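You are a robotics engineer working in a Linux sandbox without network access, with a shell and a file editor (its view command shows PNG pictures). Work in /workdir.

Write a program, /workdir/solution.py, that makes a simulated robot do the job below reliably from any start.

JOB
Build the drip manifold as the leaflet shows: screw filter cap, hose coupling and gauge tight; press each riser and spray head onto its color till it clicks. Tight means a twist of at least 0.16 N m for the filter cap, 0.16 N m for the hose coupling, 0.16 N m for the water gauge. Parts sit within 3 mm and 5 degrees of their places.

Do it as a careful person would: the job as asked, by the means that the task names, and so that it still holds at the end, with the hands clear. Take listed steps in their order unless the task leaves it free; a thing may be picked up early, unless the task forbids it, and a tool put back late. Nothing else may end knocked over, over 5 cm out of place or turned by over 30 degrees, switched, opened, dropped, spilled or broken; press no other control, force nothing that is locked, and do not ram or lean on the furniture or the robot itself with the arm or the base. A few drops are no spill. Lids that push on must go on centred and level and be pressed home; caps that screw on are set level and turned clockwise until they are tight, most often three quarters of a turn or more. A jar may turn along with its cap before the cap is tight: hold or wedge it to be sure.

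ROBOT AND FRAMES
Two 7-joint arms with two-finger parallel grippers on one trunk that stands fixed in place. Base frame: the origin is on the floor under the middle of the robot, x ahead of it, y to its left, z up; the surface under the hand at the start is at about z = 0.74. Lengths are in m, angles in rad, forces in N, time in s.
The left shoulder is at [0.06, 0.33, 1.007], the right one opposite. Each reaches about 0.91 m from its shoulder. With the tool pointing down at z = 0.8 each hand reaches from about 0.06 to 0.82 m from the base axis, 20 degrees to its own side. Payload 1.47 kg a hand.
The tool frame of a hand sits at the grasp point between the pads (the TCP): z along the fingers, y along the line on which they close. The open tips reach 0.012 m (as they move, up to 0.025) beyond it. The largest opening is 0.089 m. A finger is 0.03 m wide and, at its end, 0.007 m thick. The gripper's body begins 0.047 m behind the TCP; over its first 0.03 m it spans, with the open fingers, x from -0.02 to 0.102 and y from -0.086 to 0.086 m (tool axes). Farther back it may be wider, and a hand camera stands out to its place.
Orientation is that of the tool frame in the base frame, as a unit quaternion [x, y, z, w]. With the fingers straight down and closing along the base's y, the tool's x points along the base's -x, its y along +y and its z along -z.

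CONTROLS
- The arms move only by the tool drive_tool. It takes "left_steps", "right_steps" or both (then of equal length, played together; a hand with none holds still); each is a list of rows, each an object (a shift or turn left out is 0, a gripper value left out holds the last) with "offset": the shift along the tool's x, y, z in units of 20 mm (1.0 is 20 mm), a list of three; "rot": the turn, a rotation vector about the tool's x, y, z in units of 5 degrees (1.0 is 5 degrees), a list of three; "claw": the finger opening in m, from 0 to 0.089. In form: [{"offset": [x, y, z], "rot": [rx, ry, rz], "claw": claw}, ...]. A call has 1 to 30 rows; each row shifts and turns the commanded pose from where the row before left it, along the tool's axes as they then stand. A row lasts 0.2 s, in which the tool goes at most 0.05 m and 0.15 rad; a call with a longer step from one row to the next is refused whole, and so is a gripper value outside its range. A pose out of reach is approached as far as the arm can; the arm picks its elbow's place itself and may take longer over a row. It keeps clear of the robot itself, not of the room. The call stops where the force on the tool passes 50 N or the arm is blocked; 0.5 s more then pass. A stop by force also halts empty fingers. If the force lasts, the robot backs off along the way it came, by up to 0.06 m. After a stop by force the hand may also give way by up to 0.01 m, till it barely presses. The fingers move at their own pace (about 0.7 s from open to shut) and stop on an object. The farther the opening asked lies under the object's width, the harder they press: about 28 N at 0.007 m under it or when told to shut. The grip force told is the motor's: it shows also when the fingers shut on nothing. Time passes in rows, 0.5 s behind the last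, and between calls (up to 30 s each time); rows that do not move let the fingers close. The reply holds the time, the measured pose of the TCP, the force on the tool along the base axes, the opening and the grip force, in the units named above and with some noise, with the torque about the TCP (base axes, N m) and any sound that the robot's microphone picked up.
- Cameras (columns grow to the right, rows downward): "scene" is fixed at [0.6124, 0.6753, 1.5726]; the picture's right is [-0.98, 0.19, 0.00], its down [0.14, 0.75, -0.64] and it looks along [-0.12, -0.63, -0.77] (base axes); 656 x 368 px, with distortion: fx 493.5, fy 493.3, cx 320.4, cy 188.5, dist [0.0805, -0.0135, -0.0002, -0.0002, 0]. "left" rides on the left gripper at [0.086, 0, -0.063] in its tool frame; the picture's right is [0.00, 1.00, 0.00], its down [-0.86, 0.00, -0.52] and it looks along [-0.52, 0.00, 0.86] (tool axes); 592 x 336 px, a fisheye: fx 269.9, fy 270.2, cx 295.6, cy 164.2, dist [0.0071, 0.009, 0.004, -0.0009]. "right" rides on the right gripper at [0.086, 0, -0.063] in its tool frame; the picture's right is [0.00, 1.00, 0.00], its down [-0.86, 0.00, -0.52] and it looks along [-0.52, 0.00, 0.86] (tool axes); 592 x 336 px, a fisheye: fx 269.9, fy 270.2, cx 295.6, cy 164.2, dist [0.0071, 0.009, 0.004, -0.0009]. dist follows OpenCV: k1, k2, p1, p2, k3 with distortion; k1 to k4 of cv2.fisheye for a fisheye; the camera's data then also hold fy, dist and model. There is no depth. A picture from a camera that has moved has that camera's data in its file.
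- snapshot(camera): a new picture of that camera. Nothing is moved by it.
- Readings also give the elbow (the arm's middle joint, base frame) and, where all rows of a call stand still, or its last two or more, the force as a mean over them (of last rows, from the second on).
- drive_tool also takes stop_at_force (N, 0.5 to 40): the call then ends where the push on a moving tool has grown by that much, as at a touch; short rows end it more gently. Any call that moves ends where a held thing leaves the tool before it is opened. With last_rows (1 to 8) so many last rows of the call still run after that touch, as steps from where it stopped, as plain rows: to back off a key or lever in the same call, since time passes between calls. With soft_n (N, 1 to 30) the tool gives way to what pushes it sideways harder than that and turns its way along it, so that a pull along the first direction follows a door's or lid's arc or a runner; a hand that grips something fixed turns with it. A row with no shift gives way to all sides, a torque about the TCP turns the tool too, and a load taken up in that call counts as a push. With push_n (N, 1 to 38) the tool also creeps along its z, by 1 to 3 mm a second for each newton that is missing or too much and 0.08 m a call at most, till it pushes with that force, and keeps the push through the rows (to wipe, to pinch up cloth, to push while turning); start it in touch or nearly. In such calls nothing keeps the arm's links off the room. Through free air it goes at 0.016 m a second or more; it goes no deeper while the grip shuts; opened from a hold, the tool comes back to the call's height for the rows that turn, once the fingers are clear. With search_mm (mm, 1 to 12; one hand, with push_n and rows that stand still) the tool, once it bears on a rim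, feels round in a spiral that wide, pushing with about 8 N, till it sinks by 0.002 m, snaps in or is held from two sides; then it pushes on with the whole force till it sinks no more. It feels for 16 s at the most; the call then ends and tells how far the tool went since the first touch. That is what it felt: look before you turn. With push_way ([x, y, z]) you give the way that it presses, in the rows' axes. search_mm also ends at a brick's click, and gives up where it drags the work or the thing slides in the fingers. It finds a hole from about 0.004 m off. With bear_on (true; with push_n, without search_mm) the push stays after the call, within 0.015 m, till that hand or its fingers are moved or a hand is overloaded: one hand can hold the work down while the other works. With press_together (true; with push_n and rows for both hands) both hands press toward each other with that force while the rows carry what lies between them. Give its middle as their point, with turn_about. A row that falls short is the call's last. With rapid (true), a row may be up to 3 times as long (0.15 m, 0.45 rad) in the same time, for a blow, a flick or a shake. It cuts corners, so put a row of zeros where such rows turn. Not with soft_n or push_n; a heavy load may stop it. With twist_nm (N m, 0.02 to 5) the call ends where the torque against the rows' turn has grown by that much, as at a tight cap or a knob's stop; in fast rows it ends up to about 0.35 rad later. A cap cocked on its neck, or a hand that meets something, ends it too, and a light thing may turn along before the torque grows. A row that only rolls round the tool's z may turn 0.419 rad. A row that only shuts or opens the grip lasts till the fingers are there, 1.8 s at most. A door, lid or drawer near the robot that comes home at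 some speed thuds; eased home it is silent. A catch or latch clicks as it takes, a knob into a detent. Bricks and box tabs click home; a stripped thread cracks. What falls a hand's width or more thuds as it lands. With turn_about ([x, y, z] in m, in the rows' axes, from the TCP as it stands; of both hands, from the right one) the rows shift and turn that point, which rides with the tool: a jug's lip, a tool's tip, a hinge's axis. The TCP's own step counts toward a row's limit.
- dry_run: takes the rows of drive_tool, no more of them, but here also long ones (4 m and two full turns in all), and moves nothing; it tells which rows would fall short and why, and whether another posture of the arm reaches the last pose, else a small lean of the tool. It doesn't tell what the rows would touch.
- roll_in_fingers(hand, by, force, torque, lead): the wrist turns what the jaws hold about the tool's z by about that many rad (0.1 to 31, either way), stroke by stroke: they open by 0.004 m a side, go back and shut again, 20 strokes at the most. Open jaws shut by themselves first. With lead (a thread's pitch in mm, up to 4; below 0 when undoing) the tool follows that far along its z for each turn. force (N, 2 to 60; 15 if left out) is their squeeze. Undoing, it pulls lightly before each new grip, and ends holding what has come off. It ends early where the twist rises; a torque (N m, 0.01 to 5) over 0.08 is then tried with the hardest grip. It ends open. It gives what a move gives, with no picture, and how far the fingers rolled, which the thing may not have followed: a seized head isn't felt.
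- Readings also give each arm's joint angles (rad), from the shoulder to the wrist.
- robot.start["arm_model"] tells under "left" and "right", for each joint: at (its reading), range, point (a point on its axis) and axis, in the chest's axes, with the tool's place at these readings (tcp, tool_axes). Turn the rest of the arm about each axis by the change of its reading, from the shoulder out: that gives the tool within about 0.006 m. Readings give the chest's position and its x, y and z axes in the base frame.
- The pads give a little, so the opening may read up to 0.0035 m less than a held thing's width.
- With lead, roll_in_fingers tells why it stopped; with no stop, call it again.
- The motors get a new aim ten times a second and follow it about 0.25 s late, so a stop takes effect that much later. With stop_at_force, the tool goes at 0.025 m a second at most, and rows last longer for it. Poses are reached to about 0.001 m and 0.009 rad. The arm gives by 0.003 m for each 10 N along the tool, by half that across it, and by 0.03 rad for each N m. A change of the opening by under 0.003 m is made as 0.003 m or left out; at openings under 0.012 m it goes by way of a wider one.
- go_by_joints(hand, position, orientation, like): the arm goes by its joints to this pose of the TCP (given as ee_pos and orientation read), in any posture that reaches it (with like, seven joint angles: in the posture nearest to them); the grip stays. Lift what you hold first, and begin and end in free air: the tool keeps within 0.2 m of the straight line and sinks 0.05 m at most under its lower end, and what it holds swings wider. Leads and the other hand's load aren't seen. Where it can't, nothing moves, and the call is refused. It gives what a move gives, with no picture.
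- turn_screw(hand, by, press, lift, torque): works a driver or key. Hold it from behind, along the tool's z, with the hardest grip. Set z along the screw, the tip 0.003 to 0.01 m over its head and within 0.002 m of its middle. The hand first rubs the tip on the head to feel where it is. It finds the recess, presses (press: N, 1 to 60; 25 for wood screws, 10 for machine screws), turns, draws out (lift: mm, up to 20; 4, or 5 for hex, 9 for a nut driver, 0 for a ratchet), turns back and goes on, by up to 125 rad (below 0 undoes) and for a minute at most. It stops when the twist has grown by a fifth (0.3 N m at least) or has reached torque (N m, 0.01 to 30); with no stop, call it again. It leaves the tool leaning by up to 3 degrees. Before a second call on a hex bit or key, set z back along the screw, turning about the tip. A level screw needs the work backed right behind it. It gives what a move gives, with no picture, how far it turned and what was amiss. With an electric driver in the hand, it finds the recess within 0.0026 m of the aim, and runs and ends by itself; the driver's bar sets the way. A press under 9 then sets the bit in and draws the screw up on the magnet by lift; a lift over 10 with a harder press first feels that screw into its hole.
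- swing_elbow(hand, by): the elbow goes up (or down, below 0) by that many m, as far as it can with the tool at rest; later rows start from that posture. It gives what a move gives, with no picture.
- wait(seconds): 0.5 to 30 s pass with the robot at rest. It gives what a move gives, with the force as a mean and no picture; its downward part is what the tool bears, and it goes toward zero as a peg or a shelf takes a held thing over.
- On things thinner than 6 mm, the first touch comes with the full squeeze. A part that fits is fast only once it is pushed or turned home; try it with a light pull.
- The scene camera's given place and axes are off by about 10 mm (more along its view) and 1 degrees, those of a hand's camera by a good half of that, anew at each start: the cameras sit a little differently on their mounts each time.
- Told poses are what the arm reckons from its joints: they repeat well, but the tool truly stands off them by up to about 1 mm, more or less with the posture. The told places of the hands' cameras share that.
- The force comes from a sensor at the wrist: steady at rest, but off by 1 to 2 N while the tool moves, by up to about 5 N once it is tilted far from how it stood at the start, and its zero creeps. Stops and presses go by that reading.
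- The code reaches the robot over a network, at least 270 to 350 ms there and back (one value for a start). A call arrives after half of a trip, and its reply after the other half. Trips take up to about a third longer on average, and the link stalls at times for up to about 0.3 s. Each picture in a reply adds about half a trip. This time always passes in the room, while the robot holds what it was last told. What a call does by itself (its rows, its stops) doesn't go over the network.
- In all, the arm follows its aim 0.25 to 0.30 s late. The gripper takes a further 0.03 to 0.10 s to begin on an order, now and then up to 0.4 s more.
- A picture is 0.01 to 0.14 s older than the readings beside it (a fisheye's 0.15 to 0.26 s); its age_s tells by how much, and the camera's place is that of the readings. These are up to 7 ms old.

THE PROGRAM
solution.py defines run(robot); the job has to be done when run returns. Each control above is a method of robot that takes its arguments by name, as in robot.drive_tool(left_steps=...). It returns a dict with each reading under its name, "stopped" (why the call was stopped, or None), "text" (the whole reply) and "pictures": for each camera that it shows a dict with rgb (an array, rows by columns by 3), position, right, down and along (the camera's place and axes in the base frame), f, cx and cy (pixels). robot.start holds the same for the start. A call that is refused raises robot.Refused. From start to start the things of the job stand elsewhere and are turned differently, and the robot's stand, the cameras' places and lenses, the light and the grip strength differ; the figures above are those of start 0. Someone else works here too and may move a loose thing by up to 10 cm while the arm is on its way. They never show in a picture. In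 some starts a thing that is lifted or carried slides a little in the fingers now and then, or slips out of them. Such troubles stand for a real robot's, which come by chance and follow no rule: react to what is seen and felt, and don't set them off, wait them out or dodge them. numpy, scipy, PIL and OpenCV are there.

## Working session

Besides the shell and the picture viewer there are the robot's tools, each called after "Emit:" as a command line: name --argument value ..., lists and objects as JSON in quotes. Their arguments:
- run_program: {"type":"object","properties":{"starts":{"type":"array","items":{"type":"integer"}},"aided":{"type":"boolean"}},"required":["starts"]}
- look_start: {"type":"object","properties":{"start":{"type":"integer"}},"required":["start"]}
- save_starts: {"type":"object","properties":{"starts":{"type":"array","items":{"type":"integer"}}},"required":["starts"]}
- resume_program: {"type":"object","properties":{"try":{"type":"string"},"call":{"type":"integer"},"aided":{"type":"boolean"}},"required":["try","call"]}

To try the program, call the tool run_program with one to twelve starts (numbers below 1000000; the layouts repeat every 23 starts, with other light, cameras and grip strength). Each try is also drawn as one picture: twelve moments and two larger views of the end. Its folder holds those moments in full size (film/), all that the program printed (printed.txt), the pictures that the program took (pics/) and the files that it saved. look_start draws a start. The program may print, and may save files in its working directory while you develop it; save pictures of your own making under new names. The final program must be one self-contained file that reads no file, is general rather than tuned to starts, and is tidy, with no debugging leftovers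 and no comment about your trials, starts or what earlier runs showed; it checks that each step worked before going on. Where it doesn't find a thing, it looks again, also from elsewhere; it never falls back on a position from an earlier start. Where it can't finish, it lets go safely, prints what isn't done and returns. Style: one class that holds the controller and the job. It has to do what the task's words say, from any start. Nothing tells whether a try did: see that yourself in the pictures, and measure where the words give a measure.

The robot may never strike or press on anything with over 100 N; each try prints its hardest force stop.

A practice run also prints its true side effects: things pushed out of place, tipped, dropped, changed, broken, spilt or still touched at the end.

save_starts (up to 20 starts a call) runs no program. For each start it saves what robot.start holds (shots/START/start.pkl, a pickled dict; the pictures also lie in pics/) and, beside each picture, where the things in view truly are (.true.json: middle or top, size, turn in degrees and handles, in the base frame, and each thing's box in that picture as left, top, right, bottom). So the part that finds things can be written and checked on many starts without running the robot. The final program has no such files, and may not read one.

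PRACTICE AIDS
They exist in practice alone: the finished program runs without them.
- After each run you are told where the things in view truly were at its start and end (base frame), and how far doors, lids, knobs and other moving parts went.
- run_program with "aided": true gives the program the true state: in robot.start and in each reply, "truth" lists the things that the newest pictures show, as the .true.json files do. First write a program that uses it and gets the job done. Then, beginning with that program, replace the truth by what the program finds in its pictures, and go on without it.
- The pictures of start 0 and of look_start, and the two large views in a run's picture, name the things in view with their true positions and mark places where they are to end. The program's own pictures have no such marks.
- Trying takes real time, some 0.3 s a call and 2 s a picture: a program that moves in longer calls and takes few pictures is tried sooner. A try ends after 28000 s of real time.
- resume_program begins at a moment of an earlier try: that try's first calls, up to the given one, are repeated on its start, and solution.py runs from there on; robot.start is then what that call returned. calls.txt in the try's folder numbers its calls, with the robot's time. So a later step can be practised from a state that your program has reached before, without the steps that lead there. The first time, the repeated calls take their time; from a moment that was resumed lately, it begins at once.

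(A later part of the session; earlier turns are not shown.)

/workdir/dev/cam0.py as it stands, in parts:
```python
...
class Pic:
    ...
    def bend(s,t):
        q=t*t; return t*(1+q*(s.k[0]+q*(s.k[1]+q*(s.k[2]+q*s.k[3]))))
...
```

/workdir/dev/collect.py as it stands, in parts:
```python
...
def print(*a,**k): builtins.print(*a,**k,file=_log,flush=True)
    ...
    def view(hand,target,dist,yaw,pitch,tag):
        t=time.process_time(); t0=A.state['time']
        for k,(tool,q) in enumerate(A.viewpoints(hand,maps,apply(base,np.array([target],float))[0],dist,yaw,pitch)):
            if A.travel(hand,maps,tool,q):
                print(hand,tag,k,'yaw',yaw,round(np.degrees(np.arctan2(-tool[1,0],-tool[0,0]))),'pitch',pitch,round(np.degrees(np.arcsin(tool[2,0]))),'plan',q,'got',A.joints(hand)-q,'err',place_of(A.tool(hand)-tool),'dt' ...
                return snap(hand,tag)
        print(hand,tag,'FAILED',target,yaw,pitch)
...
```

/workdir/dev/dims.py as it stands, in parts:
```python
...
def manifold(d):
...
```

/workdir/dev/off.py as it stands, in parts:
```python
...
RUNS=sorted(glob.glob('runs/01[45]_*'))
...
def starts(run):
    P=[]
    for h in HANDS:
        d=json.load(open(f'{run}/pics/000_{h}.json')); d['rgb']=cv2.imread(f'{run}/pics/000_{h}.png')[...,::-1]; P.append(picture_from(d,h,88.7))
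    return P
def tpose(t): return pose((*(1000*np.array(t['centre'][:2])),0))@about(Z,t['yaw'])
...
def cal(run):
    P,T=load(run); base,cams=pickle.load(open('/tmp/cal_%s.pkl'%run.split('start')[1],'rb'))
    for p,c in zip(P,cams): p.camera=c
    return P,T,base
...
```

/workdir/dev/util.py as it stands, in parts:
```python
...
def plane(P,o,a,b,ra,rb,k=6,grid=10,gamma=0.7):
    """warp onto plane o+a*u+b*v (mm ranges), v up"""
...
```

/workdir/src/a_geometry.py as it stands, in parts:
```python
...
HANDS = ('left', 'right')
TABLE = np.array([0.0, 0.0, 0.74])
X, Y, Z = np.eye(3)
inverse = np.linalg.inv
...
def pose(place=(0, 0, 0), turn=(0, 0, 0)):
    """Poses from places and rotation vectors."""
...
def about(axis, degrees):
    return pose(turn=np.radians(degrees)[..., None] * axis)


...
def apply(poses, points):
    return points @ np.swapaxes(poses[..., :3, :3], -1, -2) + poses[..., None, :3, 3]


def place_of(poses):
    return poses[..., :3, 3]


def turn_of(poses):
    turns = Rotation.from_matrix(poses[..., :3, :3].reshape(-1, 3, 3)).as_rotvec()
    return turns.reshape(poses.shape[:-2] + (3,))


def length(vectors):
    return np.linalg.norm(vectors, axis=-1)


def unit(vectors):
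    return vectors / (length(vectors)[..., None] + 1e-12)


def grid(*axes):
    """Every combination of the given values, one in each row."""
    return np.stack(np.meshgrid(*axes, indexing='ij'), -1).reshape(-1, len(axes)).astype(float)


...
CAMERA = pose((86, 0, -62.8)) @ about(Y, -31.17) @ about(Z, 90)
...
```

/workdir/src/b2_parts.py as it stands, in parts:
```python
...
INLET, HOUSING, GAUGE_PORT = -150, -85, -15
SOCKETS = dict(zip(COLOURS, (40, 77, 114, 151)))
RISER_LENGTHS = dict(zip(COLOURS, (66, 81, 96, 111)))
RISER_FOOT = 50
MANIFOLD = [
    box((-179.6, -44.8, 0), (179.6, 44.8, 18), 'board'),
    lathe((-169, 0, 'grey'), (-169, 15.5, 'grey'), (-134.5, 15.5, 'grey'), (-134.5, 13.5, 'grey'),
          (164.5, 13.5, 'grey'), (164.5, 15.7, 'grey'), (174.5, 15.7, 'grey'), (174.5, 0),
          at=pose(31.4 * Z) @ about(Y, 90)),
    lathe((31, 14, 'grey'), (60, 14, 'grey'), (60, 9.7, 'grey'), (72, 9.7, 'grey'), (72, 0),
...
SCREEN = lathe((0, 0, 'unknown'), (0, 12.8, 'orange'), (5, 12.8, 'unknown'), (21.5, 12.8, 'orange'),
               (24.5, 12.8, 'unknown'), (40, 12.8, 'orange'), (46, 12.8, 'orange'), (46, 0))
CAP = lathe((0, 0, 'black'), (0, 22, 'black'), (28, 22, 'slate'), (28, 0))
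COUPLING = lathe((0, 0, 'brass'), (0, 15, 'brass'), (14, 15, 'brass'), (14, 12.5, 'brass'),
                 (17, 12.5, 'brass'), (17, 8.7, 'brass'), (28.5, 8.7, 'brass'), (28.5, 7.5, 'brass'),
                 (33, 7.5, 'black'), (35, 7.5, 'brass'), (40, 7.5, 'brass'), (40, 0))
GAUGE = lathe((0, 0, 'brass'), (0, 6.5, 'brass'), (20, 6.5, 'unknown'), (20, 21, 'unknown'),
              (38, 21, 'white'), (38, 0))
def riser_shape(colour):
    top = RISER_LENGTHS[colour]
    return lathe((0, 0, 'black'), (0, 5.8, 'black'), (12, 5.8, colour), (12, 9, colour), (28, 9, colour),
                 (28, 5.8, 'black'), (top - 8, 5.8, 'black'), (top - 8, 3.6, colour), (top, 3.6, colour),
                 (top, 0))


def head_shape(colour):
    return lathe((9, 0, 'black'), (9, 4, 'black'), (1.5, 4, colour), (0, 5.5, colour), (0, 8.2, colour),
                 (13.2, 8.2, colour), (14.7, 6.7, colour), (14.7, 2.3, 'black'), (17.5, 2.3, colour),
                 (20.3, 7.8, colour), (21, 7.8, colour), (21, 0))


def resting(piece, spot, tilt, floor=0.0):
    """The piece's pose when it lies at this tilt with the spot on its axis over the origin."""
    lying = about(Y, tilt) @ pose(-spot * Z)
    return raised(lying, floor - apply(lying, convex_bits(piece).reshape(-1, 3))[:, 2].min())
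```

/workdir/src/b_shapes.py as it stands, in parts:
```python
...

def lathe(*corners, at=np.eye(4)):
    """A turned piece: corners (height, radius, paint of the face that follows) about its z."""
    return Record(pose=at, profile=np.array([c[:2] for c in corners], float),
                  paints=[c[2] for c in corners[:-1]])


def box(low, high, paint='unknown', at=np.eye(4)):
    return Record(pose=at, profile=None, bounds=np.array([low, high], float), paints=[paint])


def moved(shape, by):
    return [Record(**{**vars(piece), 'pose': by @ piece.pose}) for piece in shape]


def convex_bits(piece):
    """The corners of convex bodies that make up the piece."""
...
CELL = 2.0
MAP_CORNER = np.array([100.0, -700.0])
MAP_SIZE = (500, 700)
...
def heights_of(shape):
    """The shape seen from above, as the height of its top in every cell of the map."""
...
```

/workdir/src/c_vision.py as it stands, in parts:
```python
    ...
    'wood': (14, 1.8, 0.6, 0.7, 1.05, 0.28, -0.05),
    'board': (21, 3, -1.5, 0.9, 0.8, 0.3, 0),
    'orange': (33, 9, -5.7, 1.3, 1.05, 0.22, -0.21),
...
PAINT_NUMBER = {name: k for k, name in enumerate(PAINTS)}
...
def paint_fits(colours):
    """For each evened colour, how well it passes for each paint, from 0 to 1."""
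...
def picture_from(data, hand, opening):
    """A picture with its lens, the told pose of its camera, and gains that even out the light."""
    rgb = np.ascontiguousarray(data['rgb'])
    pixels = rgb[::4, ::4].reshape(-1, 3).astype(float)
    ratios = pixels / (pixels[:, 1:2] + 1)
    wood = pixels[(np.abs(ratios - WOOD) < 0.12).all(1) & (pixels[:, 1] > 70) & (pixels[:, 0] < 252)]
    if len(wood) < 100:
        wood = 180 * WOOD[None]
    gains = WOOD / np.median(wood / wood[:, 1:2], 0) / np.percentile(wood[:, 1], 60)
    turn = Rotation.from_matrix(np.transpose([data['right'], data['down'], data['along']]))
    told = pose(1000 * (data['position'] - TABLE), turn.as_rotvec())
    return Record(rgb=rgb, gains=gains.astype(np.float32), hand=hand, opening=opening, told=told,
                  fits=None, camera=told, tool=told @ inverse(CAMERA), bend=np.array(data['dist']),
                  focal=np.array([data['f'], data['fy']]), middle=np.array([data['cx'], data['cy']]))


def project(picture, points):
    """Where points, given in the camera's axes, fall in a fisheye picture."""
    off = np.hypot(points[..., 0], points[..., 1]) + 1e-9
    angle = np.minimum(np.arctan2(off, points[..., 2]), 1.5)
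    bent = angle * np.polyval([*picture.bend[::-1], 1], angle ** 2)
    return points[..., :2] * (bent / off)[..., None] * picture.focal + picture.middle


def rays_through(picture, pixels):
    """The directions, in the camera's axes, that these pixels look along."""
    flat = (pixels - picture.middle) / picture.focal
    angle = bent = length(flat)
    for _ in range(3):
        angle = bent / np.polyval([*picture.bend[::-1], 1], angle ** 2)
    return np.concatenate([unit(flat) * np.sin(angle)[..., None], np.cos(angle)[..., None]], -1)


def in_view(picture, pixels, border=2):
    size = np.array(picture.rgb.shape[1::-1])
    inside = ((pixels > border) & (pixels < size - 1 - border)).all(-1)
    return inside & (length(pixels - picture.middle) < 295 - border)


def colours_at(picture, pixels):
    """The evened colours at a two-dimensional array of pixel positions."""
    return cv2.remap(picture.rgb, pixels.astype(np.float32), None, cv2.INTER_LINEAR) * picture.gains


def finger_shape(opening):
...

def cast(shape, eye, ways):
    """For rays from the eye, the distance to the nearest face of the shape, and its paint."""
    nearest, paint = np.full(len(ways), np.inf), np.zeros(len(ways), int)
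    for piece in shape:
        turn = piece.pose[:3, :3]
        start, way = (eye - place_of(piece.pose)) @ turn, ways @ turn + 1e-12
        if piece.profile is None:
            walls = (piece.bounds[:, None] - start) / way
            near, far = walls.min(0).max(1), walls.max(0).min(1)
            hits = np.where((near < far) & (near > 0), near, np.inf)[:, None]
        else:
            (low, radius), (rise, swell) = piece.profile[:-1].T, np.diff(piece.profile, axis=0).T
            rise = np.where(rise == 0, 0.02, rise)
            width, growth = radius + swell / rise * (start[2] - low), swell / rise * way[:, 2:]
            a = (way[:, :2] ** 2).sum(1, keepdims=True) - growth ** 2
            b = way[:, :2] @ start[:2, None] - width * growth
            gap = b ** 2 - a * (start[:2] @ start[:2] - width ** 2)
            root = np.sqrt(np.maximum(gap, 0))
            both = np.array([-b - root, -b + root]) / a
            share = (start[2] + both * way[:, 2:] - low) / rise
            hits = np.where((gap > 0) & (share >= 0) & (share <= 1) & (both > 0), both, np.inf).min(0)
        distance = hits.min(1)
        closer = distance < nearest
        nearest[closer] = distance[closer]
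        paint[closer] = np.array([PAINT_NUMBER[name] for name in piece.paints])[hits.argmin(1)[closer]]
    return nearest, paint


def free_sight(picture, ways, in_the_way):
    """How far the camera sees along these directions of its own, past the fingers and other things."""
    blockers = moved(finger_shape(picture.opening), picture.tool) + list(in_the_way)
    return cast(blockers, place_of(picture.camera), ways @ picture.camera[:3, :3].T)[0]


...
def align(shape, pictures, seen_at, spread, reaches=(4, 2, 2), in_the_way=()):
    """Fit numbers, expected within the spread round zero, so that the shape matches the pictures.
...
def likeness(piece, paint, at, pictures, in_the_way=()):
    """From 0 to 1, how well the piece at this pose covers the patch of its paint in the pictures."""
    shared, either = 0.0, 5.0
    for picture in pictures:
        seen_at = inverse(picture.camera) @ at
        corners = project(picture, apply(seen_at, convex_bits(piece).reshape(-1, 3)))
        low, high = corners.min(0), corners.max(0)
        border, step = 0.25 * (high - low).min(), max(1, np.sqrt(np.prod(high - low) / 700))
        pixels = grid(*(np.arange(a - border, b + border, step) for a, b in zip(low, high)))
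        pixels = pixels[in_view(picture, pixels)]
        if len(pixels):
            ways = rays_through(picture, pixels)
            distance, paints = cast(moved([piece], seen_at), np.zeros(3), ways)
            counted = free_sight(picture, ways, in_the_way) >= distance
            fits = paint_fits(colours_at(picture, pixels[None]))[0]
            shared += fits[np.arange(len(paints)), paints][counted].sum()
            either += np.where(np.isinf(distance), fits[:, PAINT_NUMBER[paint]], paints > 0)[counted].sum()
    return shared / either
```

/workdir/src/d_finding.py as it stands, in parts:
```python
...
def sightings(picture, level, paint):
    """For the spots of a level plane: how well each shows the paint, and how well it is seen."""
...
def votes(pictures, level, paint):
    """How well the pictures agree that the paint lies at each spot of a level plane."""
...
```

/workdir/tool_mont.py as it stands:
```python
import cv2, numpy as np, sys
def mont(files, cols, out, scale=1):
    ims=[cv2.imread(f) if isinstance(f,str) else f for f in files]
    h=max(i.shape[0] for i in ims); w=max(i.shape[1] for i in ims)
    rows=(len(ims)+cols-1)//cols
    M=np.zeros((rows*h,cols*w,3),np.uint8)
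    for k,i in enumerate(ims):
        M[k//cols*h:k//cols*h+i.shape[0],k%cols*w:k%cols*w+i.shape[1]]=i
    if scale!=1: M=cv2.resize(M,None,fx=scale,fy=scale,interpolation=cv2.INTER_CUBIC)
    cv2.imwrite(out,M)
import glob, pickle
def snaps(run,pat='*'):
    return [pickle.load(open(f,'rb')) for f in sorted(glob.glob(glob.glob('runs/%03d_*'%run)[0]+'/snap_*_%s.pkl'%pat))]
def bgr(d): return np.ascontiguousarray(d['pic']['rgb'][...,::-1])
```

View /workdir/v/b.png

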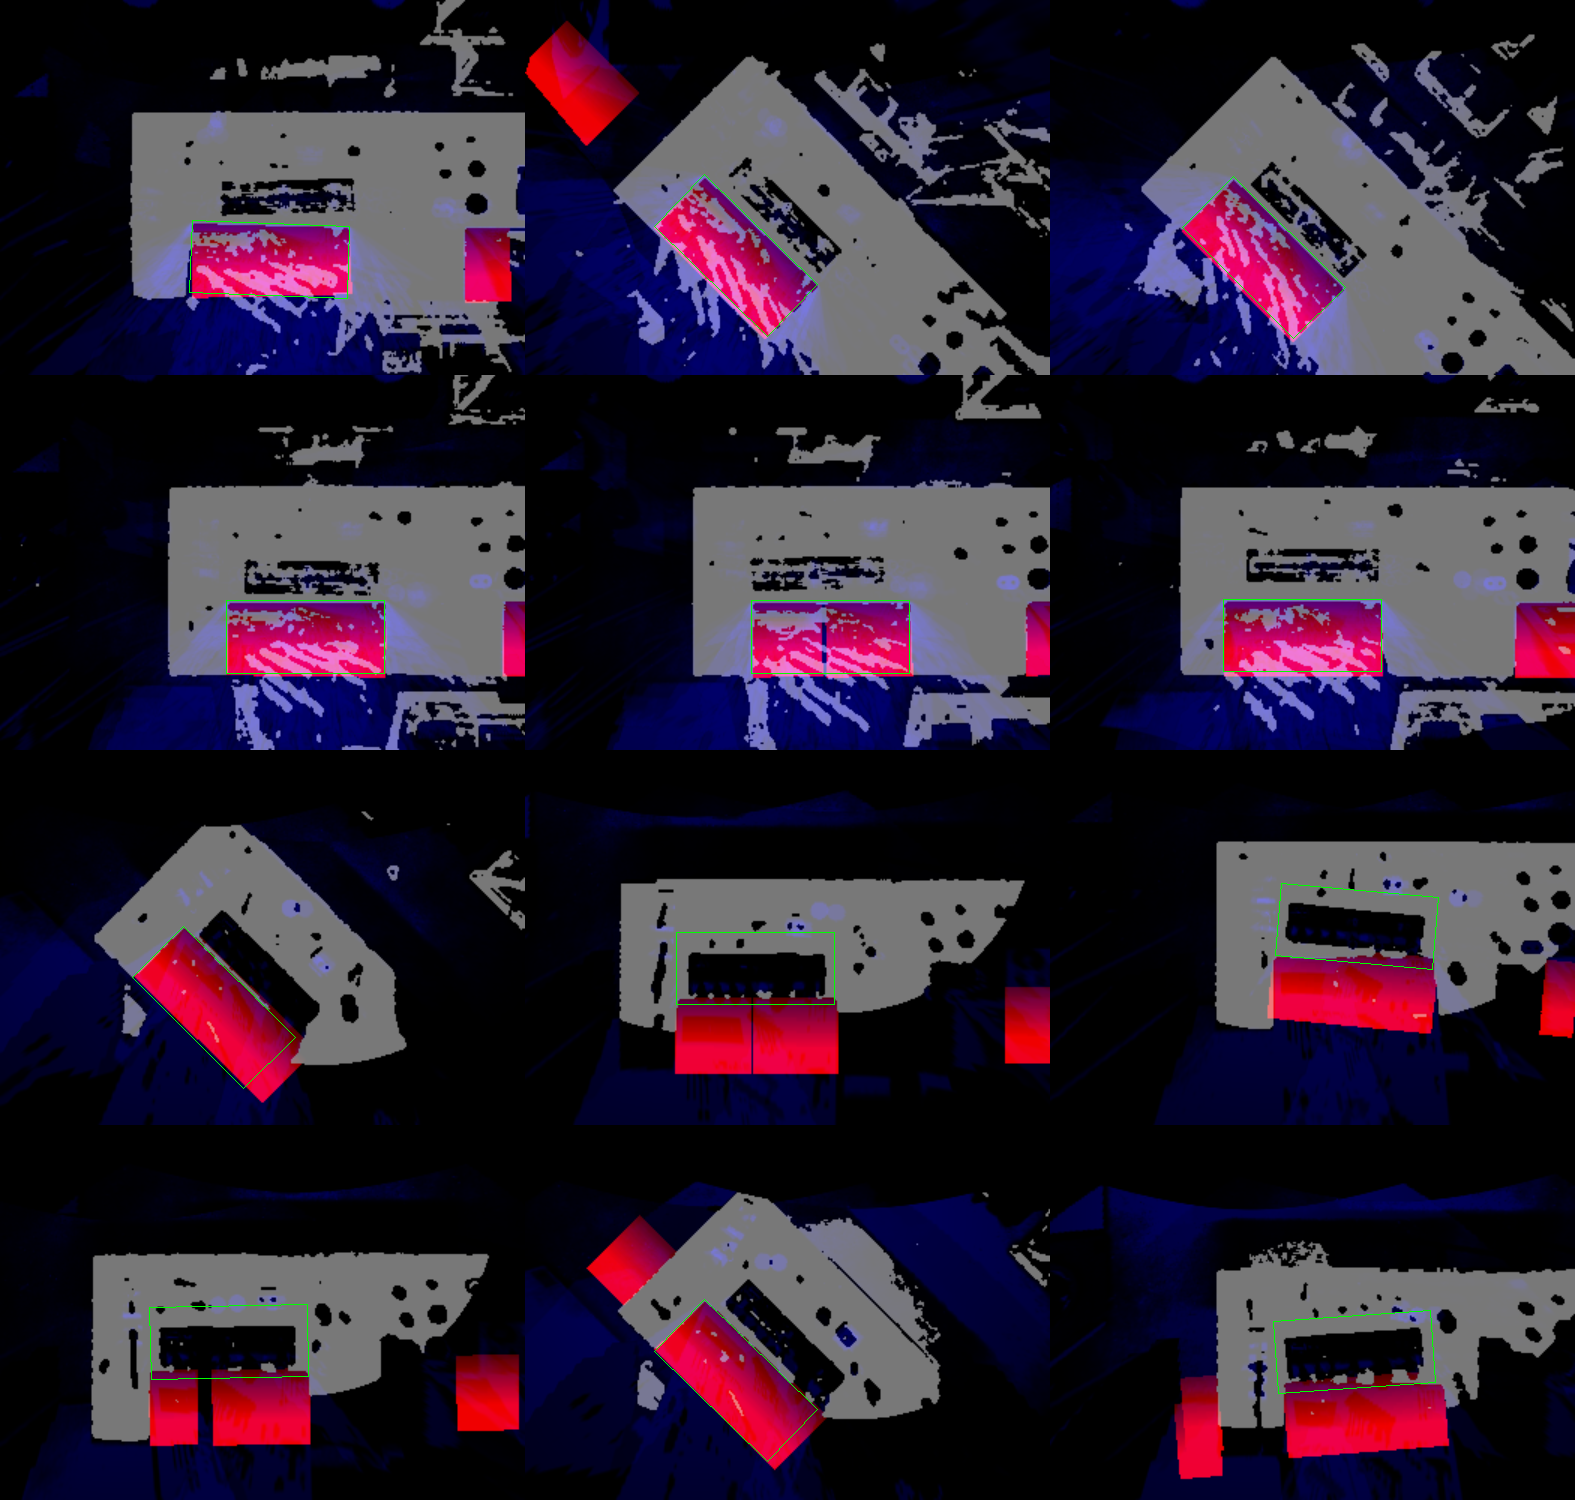

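```bash
cd /workdir && cat > t.py <<'E'
exec(open('dev/off.py').read())
ims=[]
for run in RUNS:
    P,T,base=cal(run); tot=0;w=.01
    for p in P:
        fit,seen=sightings(p,17,'wood'); px=project(p,apply(inverse(p.camera),SPOTS+17*Z)); c=colours_at(p,px)
        tot=tot+c[...,2]*seen; w=w+seen
    L=np.uint8(np.clip(150*tot/w,0,255)); bg=cv2.medianBlur(L,31); d=L/(bg+1.)
    v=votes(P,0,'wood')
    im=np.dstack([L]*3); im[(d>1.13),2]=255; im[(d>1.13),0]=0; im[v<.3,1]//=2
    ims.append(cv2.resize(im[20:200,50:],None,fx=2,fy=2,interpolation=cv2.INTER_NEAREST))
mont(ims,3,'v/a.png')
E
./py t.py
```

```text
(no output)
```

View /workdir/v/a.png

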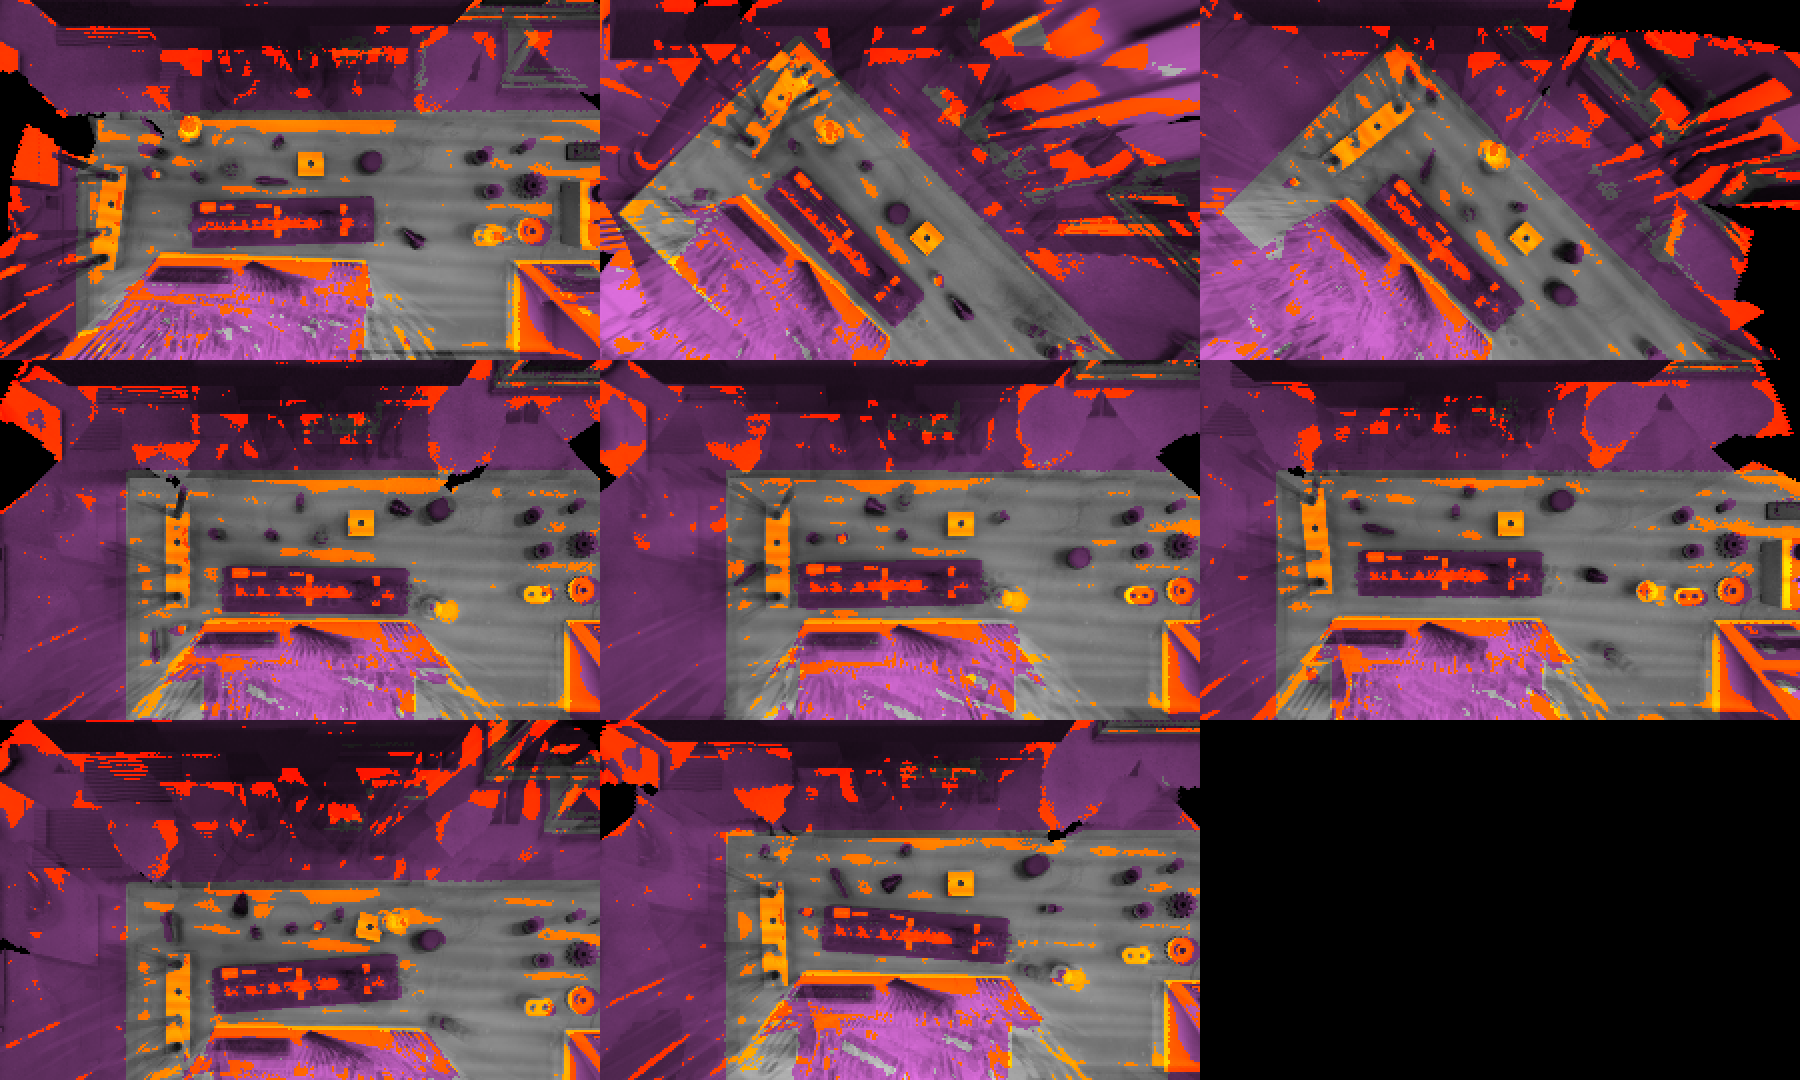

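```bash
cd /workdir && cat > t.py <<'E'
exec(open('dev/off.py').read())
B=[]
for run in RUNS:
    P,T,base=cal(run); 
    for p in P:
        for n,pts in (('gauge block',grid((-18,-12,12,18),(-18,-12,12,18),(17,))),('riser block',grid((-18,18),range(-90,91,20),(19,)))):
            c=apply(inverse(p.camera)@tpose(T[n]),pts); u=project(p,c); ok=in_view(p,u)&np.isinf(free_sight(p,unit(c),()))
            if ok.any(): B.append(colours_at(p,u[ok][None])[0])
v=np.vstack(B); tot=v.sum(1); a=(v[:,0]-v[:,2])/(tot+.25)*100; b=(v[:,1]-(v[:,0]+v[:,2])/2)/(tot+.25)*100; l=np.log(tot+.3); q=lambda x:np.percentile(x,[5,16,50,84,98])
print(q(a),q(b),q(l))
E
./py t.py
./py - <<'E'
s=open('src/c_vision.py').read()
s=s.replace("""    'board': (""","""    'pale wood': (11, 2.5, 0.8, 1, 1.42, 0.08, 0),
    'board': (""")
open('src/c_vision.py','w').write(s)
E
cat > t.py <<'E'
exec(open('dev/off.py').read())
ims=[]
for run in RUNS:
    P,T,base=cal(run); v=votes(P,0,'wood'); w=votes(P,18,'pale wood')
    im=np.uint8(np.dstack([(v>.3)*120,255*w,(w>.65)*255]))
    ims.append(cv2.resize(im[20:200,50:],None,fx=1.5,fy=1.5,interpolation=cv2.INTER_NEAREST))
mont(ims,4,'v/a.png')
E
./py t.py
```

```text
[ 5.08  8.27 12.23 14.7  17.24] [-0.17  0.16  0.67  1.95  4.31] [0.71 1.17 1.38 1.46 1.53]
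```

View /workdir/v/a.png

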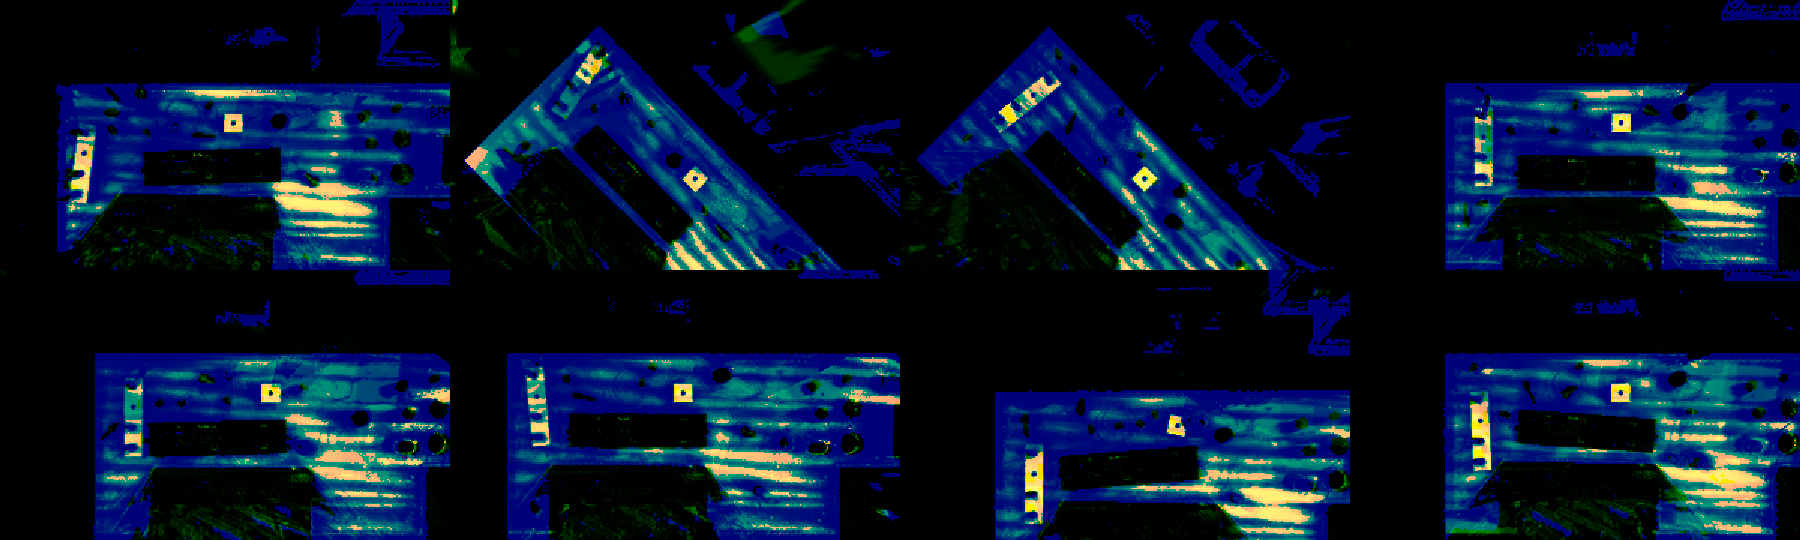

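```bash
cd /workdir && cat >> src/b2_parts.py <<'E'


def new_part(name, piece, paint, spot, tilts, port, home, **more):
    """A part: how it is found (a paint round a spot of its axis, resting at one of the tilts),
    and where it belongs (over which port, with its foot how high)."""
    return Record(name=name, piece=piece, paint=paint, spot=spot, port=port, home=home,
                  top=piece.profile[:, 0].max(), radius=piece.profile[:, 1].max(),
                  rests=[resting(piece, spot, tilt, 7.0 * (tilt == 0 and 'riser' in name)) for tilt in tilts],
                  at=None, fitted=False, done=False, **more)


def kit():
    """The parts, in the leaflet's order."""
    parts = [new_part('filter screen', SCREEN, 'orange', 45, (0, 90), HOUSING, 46),
             new_part('filter cap', CAP, 'slate', 27, (0,), HOUSING, 70),
             new_part('hose coupling', COUPLING, 'brass', 12, (104, 0), INLET, 62),
             new_part('water gauge', GAUGE, 'white', 38, (0,), GAUGE_PORT, 54)]
    for colour, x in SOCKETS.items():
        sag = np.degrees(3.1 / (RISER_LENGTHS[colour] - 36))
        parts.append(new_part(colour + ' riser', riser_shape(colour), colour, 20, (0, 90 + sag), x, RISER_FOOT))
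    for colour, x in SOCKETS.items():
        parts.append(new_part(colour + ' spray head', head_shape(colour), colour, 10, (90, 0, 180), x,
                              RISER_FOOT + RISER_LENGTHS[colour] - 9))
    return parts
E
./py - <<'E'
s=open('src/c_vision.py').read()
s=s.replace('''            either += np.where(np.isinf(distance), fits[:, PAINT_NUMBER[paint]], paints > 0)[counted].sum()
''','''            either += (np.where(np.isinf(distance), fits[:, PAINT_NUMBER[paint]], paints > 0)[counted].sum()
                       + 0.25 * (paints[~counted] > 0).sum())
''')
open('src/c_vision.py','w').write(s)
E
cat > src/d_finding.py <<'E'


# ---------------------------------------------------------------- finding things on the table

SPOT = 2 * CELL
SPOTS = grid(*(corner + SPOT * np.arange(size // 2) for corner, size in zip(MAP_CORNER, MAP_SIZE)), (0,))
SPOTS = SPOTS.reshape(MAP_SIZE[0] // 2, MAP_SIZE[1] // 2, 3)


def read_paints(picture, in_the_way=()):
    """Note at half size how the picture fits each paint; the first layer tells where it has a free view."""
    pixels = np.dstack(np.meshgrid(*(np.arange(0, size, 2) for size in picture.rgb.shape[1::-1])))
    ways = rays_through(picture, pixels[::2, ::2])
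    hidden = np.isfinite(free_sight(picture, ways.reshape(-1, 3), in_the_way)).reshape(ways.shape[:2])
    hidden = cv2.resize(cv2.dilate(np.uint8(hidden), None), pixels.shape[1::-1])
    fits = paint_fits(picture.rgb[::2, ::2] * picture.gains)
    fits[..., 0] = in_view(picture, pixels) & (hidden == 0)
    picture.fits = np.ascontiguousarray(np.moveaxis(np.uint8(255 * fits), -1, 0))


def sightings(picture, level, paint):
    """For the spots of a level plane: how well each shows the paint, and how well it is seen."""
    points = np.float32(apply(inverse(picture.camera), SPOTS + level * Z))
    pixels = np.float32(project(picture, points) / 2)
    seen, fit = (cv2.remap(picture.fits[k], pixels, None, cv2.INTER_LINEAR) / 255
                 for k in (0, PAINT_NUMBER[paint]))
    return fit * seen, seen * np.minimum(300 / length(points), 1) ** 2


def votes(pictures, level, paint):
    """How well the pictures agree that the paint lies at each spot of a level plane."""
    total, weight = 0, 0.2
    for picture in pictures:
        fit, seen = sightings(picture, level, paint)
        total, weight = total + fit * seen, weight + seen
    return total / weight


def blurred(values, by):
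    return cv2.GaussianBlur(np.float32(values), None, by / SPOT)


def best_match(marks, yaws):
    """The pose on the table at which marks, each a map and a place on the thing, add up highest."""
    found = []
    for turned in about(Z, yaws):
        match = sum(np.roll(values, np.rint(-turned[:2, :2] @ place / SPOT).astype(int), (0, 1))
                    for values, place in marks)
        found.append((match.max(), pose(SPOTS.reshape(-1, 3)[match.argmax()]) @ turned))
    return max(found, key=lambda entry: entry[0])[1]


def rough_manifold(pictures):
    """The manifold by its coloured tags and rings."""
    marks = [(blurred(votes(pictures, level, colour), 5), (x, y))
             for colour, x in SOCKETS.items() for level, y in ((18, -32), (60, 0))]
    board = blurred(votes(pictures, 18, 'board'), 5) / 4
    marks += [(board, place) for place in grid((-160, -50, 60, 160), (32,))]
    return best_match(marks, np.arange(0, 360, 3))


def calibrate(pictures, manifold, reaches):
    """Fit the manifold's pose together with the way each camera sits on its hand."""
    def placed(numbers):
        return manifold @ pose(numbers[..., :3], numbers[..., 3:4] * Z)

    def mount(numbers, hand):
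        own = numbers[..., 4 + 6 * HANDS.index(hand):]
        return pose(own[..., :3], own[..., 3:6])

    numbers, score = align(
        MANIFOLD, pictures, lambda n, picture: inverse(picture.camera @ mount(n, picture.hand)) @ placed(n),
        [8, 8, 0.1, 0.04] + 2 * [3, 3, 4, 0.008, 0.008, 0.008], reaches)
    return placed(numbers), {hand: mount(numbers, hand) for hand in HANDS}, score


def leaflets(pictures, manifold):
    """The shapes of the sheets of paper that lean back behind the line of the manifold."""
    bare = sum(fit * (seen > 0.2) for fit, seen in (sightings(p, 0, 'wood') for p in pictures)) > 0.8
    spots = apply(inverse(manifold), SPOTS)
    paper = ~bare & (blurred(votes(pictures, 0, 'white'), 6) > 0.25) & (np.abs(spots[..., 1] - 95) < 50)
    paper = cv2.morphologyEx(np.uint8(paper), cv2.MORPH_OPEN, np.ones((3, 3))) > 0
    count, labels = cv2.connectedComponents(cv2.dilate(np.uint8(paper), np.ones((9, 9))))
    shape = []
    for sheet in (spots[paper & (labels == k)] for k in range(1, count)):
        (left, front, _), right = np.percentile(sheet, 0.5, axis=0) - SPOT, sheet[:, 0].max() + SPOT
        before = (left < spots[..., 0]) & (spots[..., 0] < right) & (np.abs(spots[..., 1] - front + 60) < 60)
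        if len(sheet) * SPOT ** 2 > 3000 and bare[before].mean() > 0.15:
            at = manifold @ pose(front * Y)
            shape += [box((left, 0, 0), (right, 3, 300), at=at @ about(X, -27)),
                      box((left, 135, 0), (right, 200, 268), at=at)]
    return shape


def blocks(pictures, parts):
    """The shapes of the gauge's block, a pale square with a hole, and of the one that holds the risers."""
    pale = votes(pictures, 17, 'pale wood')
    marks = [(pale, place) for place in grid((-18, -8, 8, 18), (-18, 18))] + [(-4 * pale, (0, 0))]
    marks += [(-pale, place[::way]) for place in grid((-12, 12), (-33, 33)) for way in (1, -1)]
    marks += [(pale, place[::-1]) for place in grid((-8, 8), (-18, 18))]
    shape = [box((-27, -27, 0), (27, 27, 17), at=best_match(marks, np.arange(0, 90, 6)))]
    feet = [place_of(part.at) * (1, 1, 0) for part in parts
            if part.at is not None and 'riser' in part.name and part.at[2, 2] > 0.9]
    for one, other in zip(feet, feet[1:]):
        at = pose(one, np.arctan2(*(other - one)[1::-1]) * Z)
        shape.append(box((-25, -25, 0), (length(other - one) + 25, 25, 19), at=at))
    return shape


def sees(picture, place, in_the_way):
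    point = apply(inverse(picture.camera), place[None])
    return (in_view(picture, project(picture, point), 12)
            & (free_sight(picture, unit(point), in_the_way) > length(point)))[0]


def settle(part, at, pictures, in_the_way, reaches=(5, 3, 2), spread=4.0):
    """Shift and turn the part on the table till it matches the pictures; its score and pose."""
    middle = apply(at, part.spot * Z[None])[0]

    def placed(numbers):
        return pose(middle + numbers[..., :3], numbers[..., 3:] * Z) @ pose(-middle) @ at

    numbers, score = align([part.piece], pictures, lambda n, picture: inverse(picture.camera) @ placed(n),
                           (spread, spread, 1e-3, 0.4), reaches, in_the_way)
    at = placed(numbers)
    return np.sqrt(score * likeness(part.piece, part.paint, at, pictures, in_the_way)), at


def reversed_pose(part, at):
    """The lying part turned end for end."""
    middle = apply(at, part.top / 2 * Z[None])[0]
    return pose(middle, np.pi * Z) @ pose(-middle) @ at


def search(part, pictures, in_the_way, allowed):
    """The best score and pose of the part, among the allowed spots where its paint shows."""
    found = [(0.0, None)]
    for rest in part.rests:
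        level = apply(rest, part.spot * Z[None])[0, 2]
        patch = votes(pictures, level, part.paint)
        peaks = (blurred(patch, 0.5 * part.radius) - 0.8 * blurred(patch, 1.5 * part.radius)) * allowed
        tops = np.flatnonzero((peaks == cv2.dilate(peaks, np.ones((7, 7)))) & (peaks > max(0.08, 0.4 * peaks.max())))
        for top in sorted(tops, key=lambda k: -peaks.flat[k])[:5]:
            spot = SPOTS.reshape(-1, 3)[top]
            near = sorted((picture for picture in pictures if sees(picture, spot + level * Z, in_the_way)),
                          key=lambda picture: length(place_of(picture.camera) - spot))[:3]
            yaws = np.arange(0, 360, 45 if abs(rest[2, 2]) < 0.9 else 360)
            tries = [settle(part, at, near[:1], in_the_way, (5, 3)) for at in pose(spot) @ about(Z, yaws) @ rest]
            for score, at in sorted(tries, key=lambda entry: -entry[0])[:3]:
                if score > 0.2:
                    found.append(settle(part, at, near, in_the_way, (3, 2, 2)))
    return max(found, key=lambda entry: entry[0])
E
cat > t.py <<'E'
exec(open('dev/off.py').read())
for run in RUNS:
    t0=time.process_time(); P,T,base=cal(run); S=starts(run)
    for p in S: q=[q for q in P if q.hand==p.hand][0]; p.camera=p.told@inverse(q.told)@q.camera
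    P+=S
    for p in P: read_paints(p)
    L=leaflets(P,base); way=L+moved(MANIFOLD,base)
    for p in P: read_paints(p,way)
    t1=time.process_time(); parts=kit(); line=''; known=list(way)
    for part in parts:
        allowed=heights_of(known)[::2,::2]==0
        sc,at=search(part,P,known,allowed); part.at=at; t=T[part.name]
        if at is None: line+=' %s NONE'%part.name; continue
        known=known+moved([part.piece],at)
        c=apply(at,part.top/2*Z[None])[0]-1000*(np.array(t['centre'])-TABLE); yaw=(np.degrees(np.arctan2(at[1,2],at[0,2]))-t['yaw']+180)%360-180
        line+=' %s %d(%.0f%s)'%(part.name[:2]+part.name.split()[-1][:2],100*sc,length(c),' %d'%yaw if t['tilt']>10 and 'riser' not in part.name else '')+('TILT' if abs(np.degrees(np.arccos(at[2,2]))-t['tilt'])>3 else '')
    b=blocks(P,parts)[0]; d=inverse(tpose(T['gauge block']))@b.pose
    print(run[-3:],line,'| block',place_of(d)[:2].round(),round((np.degrees(turn_of(d))[2]+45)%90-45),len(L),'cpu %.1f %.1f'%(t1-t0,time.process_time()-t1),flush=True)
E
OMP_NUM_THREADS=1 OPENBLAS_NUM_THREADS=1 ./py t.py
```

```text
100  fisc 60(1) fica 67(1) hoco 72(1 0) waga 70(1) reri 72(1) yeri 62(1) grri 70(1) blri 73(1) rehe 73(1 0) yehe 62(1 0) grhe 74(1 0) blhe 73(1 0) | block [0. 3.] 0 4 cpu 1.6 15.6
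103  fisc 61(0) fica 62(1) hoco 74(1 0) waga 71(1) reri 62(1) yeri 64(1) grri 58(0) blri 74(1) rehe 67(0 2) yehe 62(0 1) grhe 69(0 0) blhe 72(1 0) | block [-1.  1.] -45 2 cpu 1.6 16.2
115  fisc 59(2) fica 63(3) hoco 71(5 0) waga 67(2) reri 80(2) yeri 53(1) grri 68(2) blri 74(1) rehe 78(1 0) yehe 64(3 113)TILT grhe 75(2 0) blhe 74(1 0) | block [1. 4.] 3 2 cpu 1.8 16.5
120  fisc 69(1) fica 75(2) hoco 75(1 0) waga 70(1) reri 67(1) yeri 59(1) grri 62(0) blri 65(1) rehe 76(1 0) yehe 64(1 0) grhe 81(1 0) blhe 73(1 0) | block [0. 3.] 0 4 cpu 1.7 16.0
125  fisc 67(1) fica 69(1) hoco 65(1 0) waga 72(1) reri 72(1) yeri 68(1) grri 64(1) blri 74(1) rehe 72(1 0) yehe 63(1 0) grhe 64(1 1) blhe 74(0 0) | block [0. 3.] 0 4 cpu 1.7 14.7
128  fisc 61(1) fica 70(0) hoco 77(1 0) waga 77(1) reri 73(1) yeri 62(1) grri 66(1) blri 68(1) rehe 66(0 0) yehe 63(1 0) grhe 72(1 0) blhe 78(1 0) | block [0. 3.] 6 4 cpu 1.6 15.2
131  fisc 68(1) fica 69(1) hoco 75(1 -1) waga 70(1) reri 70(1) yeri 62(1) grri 71(1) blri 74(1) rehe 79(1 1) yehe 69(1 0) grhe 78(1 0) blhe 72(1 0) | block [2. 0.] 13 2 cpu 1.6 16.3
137  fisc 59(2) fica 70(1) hoco 81(1 -1) waga 70(1) reri 72(1) yeri 60(1) grri 59(0) blri 71(1) rehe 78(1 0) yehe 66(1 1) grhe 63(1 0) blhe 82(1 0) | block [4. 3.] -6 4 cpu 1.6 15.5/workdir/t.py:16: RuntimeWarning: invalid value encountered in arccos
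  line+=' %s %d(%.0f%s)'%(part.name[:2]+part.name.split()[-1][:2],100*sc,length(c),' %d'%yaw if t['tilt']>10 and 'riser' not in part.name else '')+('TILT' if abs(np.degrees(np.arccos(at[2,2]))-t['tilt'])>3 else '')
```

```bash
cd /workdir && ./py - <<'E'
s=open('src/b_shapes.py').read()
a=s.index("def lathe("); b=s.index("def moved(")
s=s[:a]+'''def lathe(*corners, at=np.eye(4)):
    """A turned piece: corners (height, radius, paint of the face that follows) about its z."""
    profile = np.array([corner[:2] for corner in corners], float)
    middle = (profile[:, 0].min() + profile[:, 0].max()) / 2
    return Record(pose=at, profile=profile, paints=[corner[2] for corner in corners[:-1]],
                  middle=np.array([0, 0, middle, 1]), size=length(profile - (middle, 0)).max())


def box(low, high, paint='unknown', at=np.eye(4)):
    bounds = np.array([low, high], float)
    return Record(pose=at, profile=None, bounds=bounds, paints=[paint],
                  middle=np.append(bounds.mean(0), 1), size=length(bounds[1] - bounds[0]) / 2)


'''+s[b:]
open('src/b_shapes.py','w').write(s)
s=open('src/c_vision.py').read()
a=s.index("def cast("); b=s.index("def free_sight(")
s=s[:a]+'''def hits_on(piece, start, ways):
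    """How far rays go, in the piece's own axes, till they meet each of its faces."""
    if piece.profile is None:
        walls = (piece.bounds[:, None] - start) / ways
        near, far = walls.min(0).max(1), walls.max(0).min(1)
        return np.where((near < far) & (near > 0), near, np.inf)[:, None]
    (low, radius), (rise, swell) = piece.profile[:-1].T, (piece.profile[1:] - piece.profile[:-1]).T
    rise = np.where(rise == 0, 0.02, rise)
    width, growth = radius + swell / rise * (start[2] - low), swell / rise * ways[:, 2:]
    a = ways[:, :1] ** 2 + ways[:, 1:2] ** 2 - growth ** 2
    b = ways[:, :2] @ start[:2, None] - width * growth
    gap = b ** 2 - a * (start[:2] @ start[:2] - width ** 2)
    root = np.sqrt(np.maximum(gap, 0))
    both = np.array([-b - root, -b + root]) / a
    share = (start[2] + both * ways[:, 2:] - low) / rise
    return np.where((gap > 0) & (share >= 0) & (share <= 1) & (both > 0), both, np.inf).min(0)


def cast(shape, eye, ways):
    """For rays from the eye, the distance to the nearest face of the shape, and its paint."""
    nearest, paint = np.full(len(ways), np.inf), np.zeros(len(ways), int)
    middles = np.array([piece.pose[:3] @ piece.middle for piece in shape]) - eye
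    room = length(middles) ** 2 - np.array([piece.size for piece in shape]) ** 2
    passing = middles @ ways.T > np.where(room > 0, np.sqrt(np.abs(room)), -np.inf)[:, None]
    for k in np.flatnonzero(passing.any(1)):
        piece, rays = shape[k], np.flatnonzero(passing[k])
        turn = piece.pose[:3, :3]
        hits = hits_on(piece, (eye - place_of(piece.pose)) @ turn, ways[rays] @ turn + 1e-12)
        distance, faces = hits.min(1), np.array([PAINT_NUMBER[name] for name in piece.paints])[hits.argmin(1)]
        closer = distance < nearest[rays]
        nearest[rays[closer]], paint[rays[closer]] = distance[closer], faces[closer]
    return nearest, paint


'''+s[b:]
s=s.replace("    blockers = moved(finger_shape(picture.opening), picture.tool) + list(in_the_way)\n    return cast(blockers, place_of","    return cast([*picture.fingers, *in_the_way], place_of")
s=s.replace('''    return Record(rgb=rgb, gains=gains.astype(np.float32), hand=hand, opening=opening, told=told,
                  fits=None, camera=told, tool=told @ inverse(CAMERA), bend=np.array(data['dist']),''','''    tool = told @ inverse(CAMERA)
    return Record(rgb=rgb, gains=gains.astype(np.float32), hand=hand, told=told, camera=told, tool=tool,
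                  fingers=moved(finger_shape(opening), tool), bend=np.array(data['dist']),''')
s=s.replace('''    bent = angle * np.polyval([*picture.bend[::-1], 1], angle ** 2)
    return points[..., :2] * (bent / off)[..., None] * picture.focal + picture.middle''','''    return points[..., :2] * (angle * bending(picture, angle) / off)[..., None] * picture.focal + picture.middle''')
s=s.replace('''def project(''','''def bending(picture, angle):
    square, (a, b, c, d) = angle * angle, picture.bend
    return 1 + square * (a + square * (b + square * (c + square * d)))


def project(''').replace("bend=np.array(data['dist'])","bend=[float(k) for k in data['dist']]").replace("bent / np.polyval([*picture.bend[::-1], 1], angle ** 2)","bent / bending(picture, angle)")
open('src/c_vision.py','w').write(s)
s=open('src/a_geometry.py').read()
s=s.replace("    return np.linalg.norm(vectors, axis=-1)","    return np.sqrt(np.einsum('...i,...i', vectors, vectors))")
open('src/a_geometry.py','w').write(s)
s=open('src/d_finding.py').read()
s=s.replace("shape = [box((-27, -27, 0), (27, 27, 17), at=best_match(marks, np.arange(0, 90, 6)))]","shape = [lathe((0, 34, 'unknown'), (17, 34, 'unknown'), (17, 0), at=best_match(marks, np.arange(0, 90, 10)))]")
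open('src/d_finding.py','w').write(s)
E
sed -i 's/for run in RUNS:/for run in RUNS[:1]:/' t.py; OMP_NUM_THREADS=1 OPENBLAS_NUM_THREADS=1 ./py -m cProfile -s tottime t.py | head -24 | cut -c1-200
```

```text
100  fisc 60(1) fica 67(1) hoco 72(1 0) waga 70(1) reri 72(1) yeri 62(1) grri 70(1) blri 73(1) rehe 73(1 0) yehe 62(1 0) grhe 74(1 0) blhe 73(1 0) | block [0. 3.] 0 4 cpu 1.0 8.7
         3434524 function calls (3419871 primitive calls) in 10.255 seconds

   Ordered by: internal time

   ncalls  tottime  percall  cumtime  percall filename:lineno(function)
     9081    1.130    0.000    1.253    0.000 <string>:63(project)
     2349    0.812    0.000    1.189    0.001 <string>:26(paint_fits)
    15555    0.696    0.000    0.727    0.000 <string>:38(apply)
    65120    0.662    0.000    0.662    0.000 {method 'reduce' of 'numpy.ufunc' objects}
     1656    0.571    0.000    1.132    0.001 <string>:140(edges_of)
     6056    0.564    0.000    1.561    0.000 <string>:119(cast)
     8245    0.515    0.000    0.680    0.000 <string>:101(hits_on)
      406    0.497    0.001    2.743    0.007 <string>:21(sightings)
     3133    0.387    0.000    0.387    0.000 {remap}
    42176    0.361    0.000    0.361    0.000 {built-in method numpy._core._multiarray_umath.c_einsum}
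     1656    0.202    0.000    2.642    0.002 <string>:168(outline)
      480    0.154    0.000    4.334    0.009 <string>:204(align)
    11160    0.143    0.000    0.143    0.000 <string>:58(bending)
     1656    0.138    0.000    0.979    0.001 <string>:190(search_edges)
    40520    0.133    0.000    0.493    0.000 <string>:51(length)
     5460    0.130    0.000    0.283    0.000 <string>:20(pose)
    15570    0.120    0.000    0.175    0.000 function_base.py:26(linspace)
       14    0.093    0.007    0.093    0.007 {imread}
```

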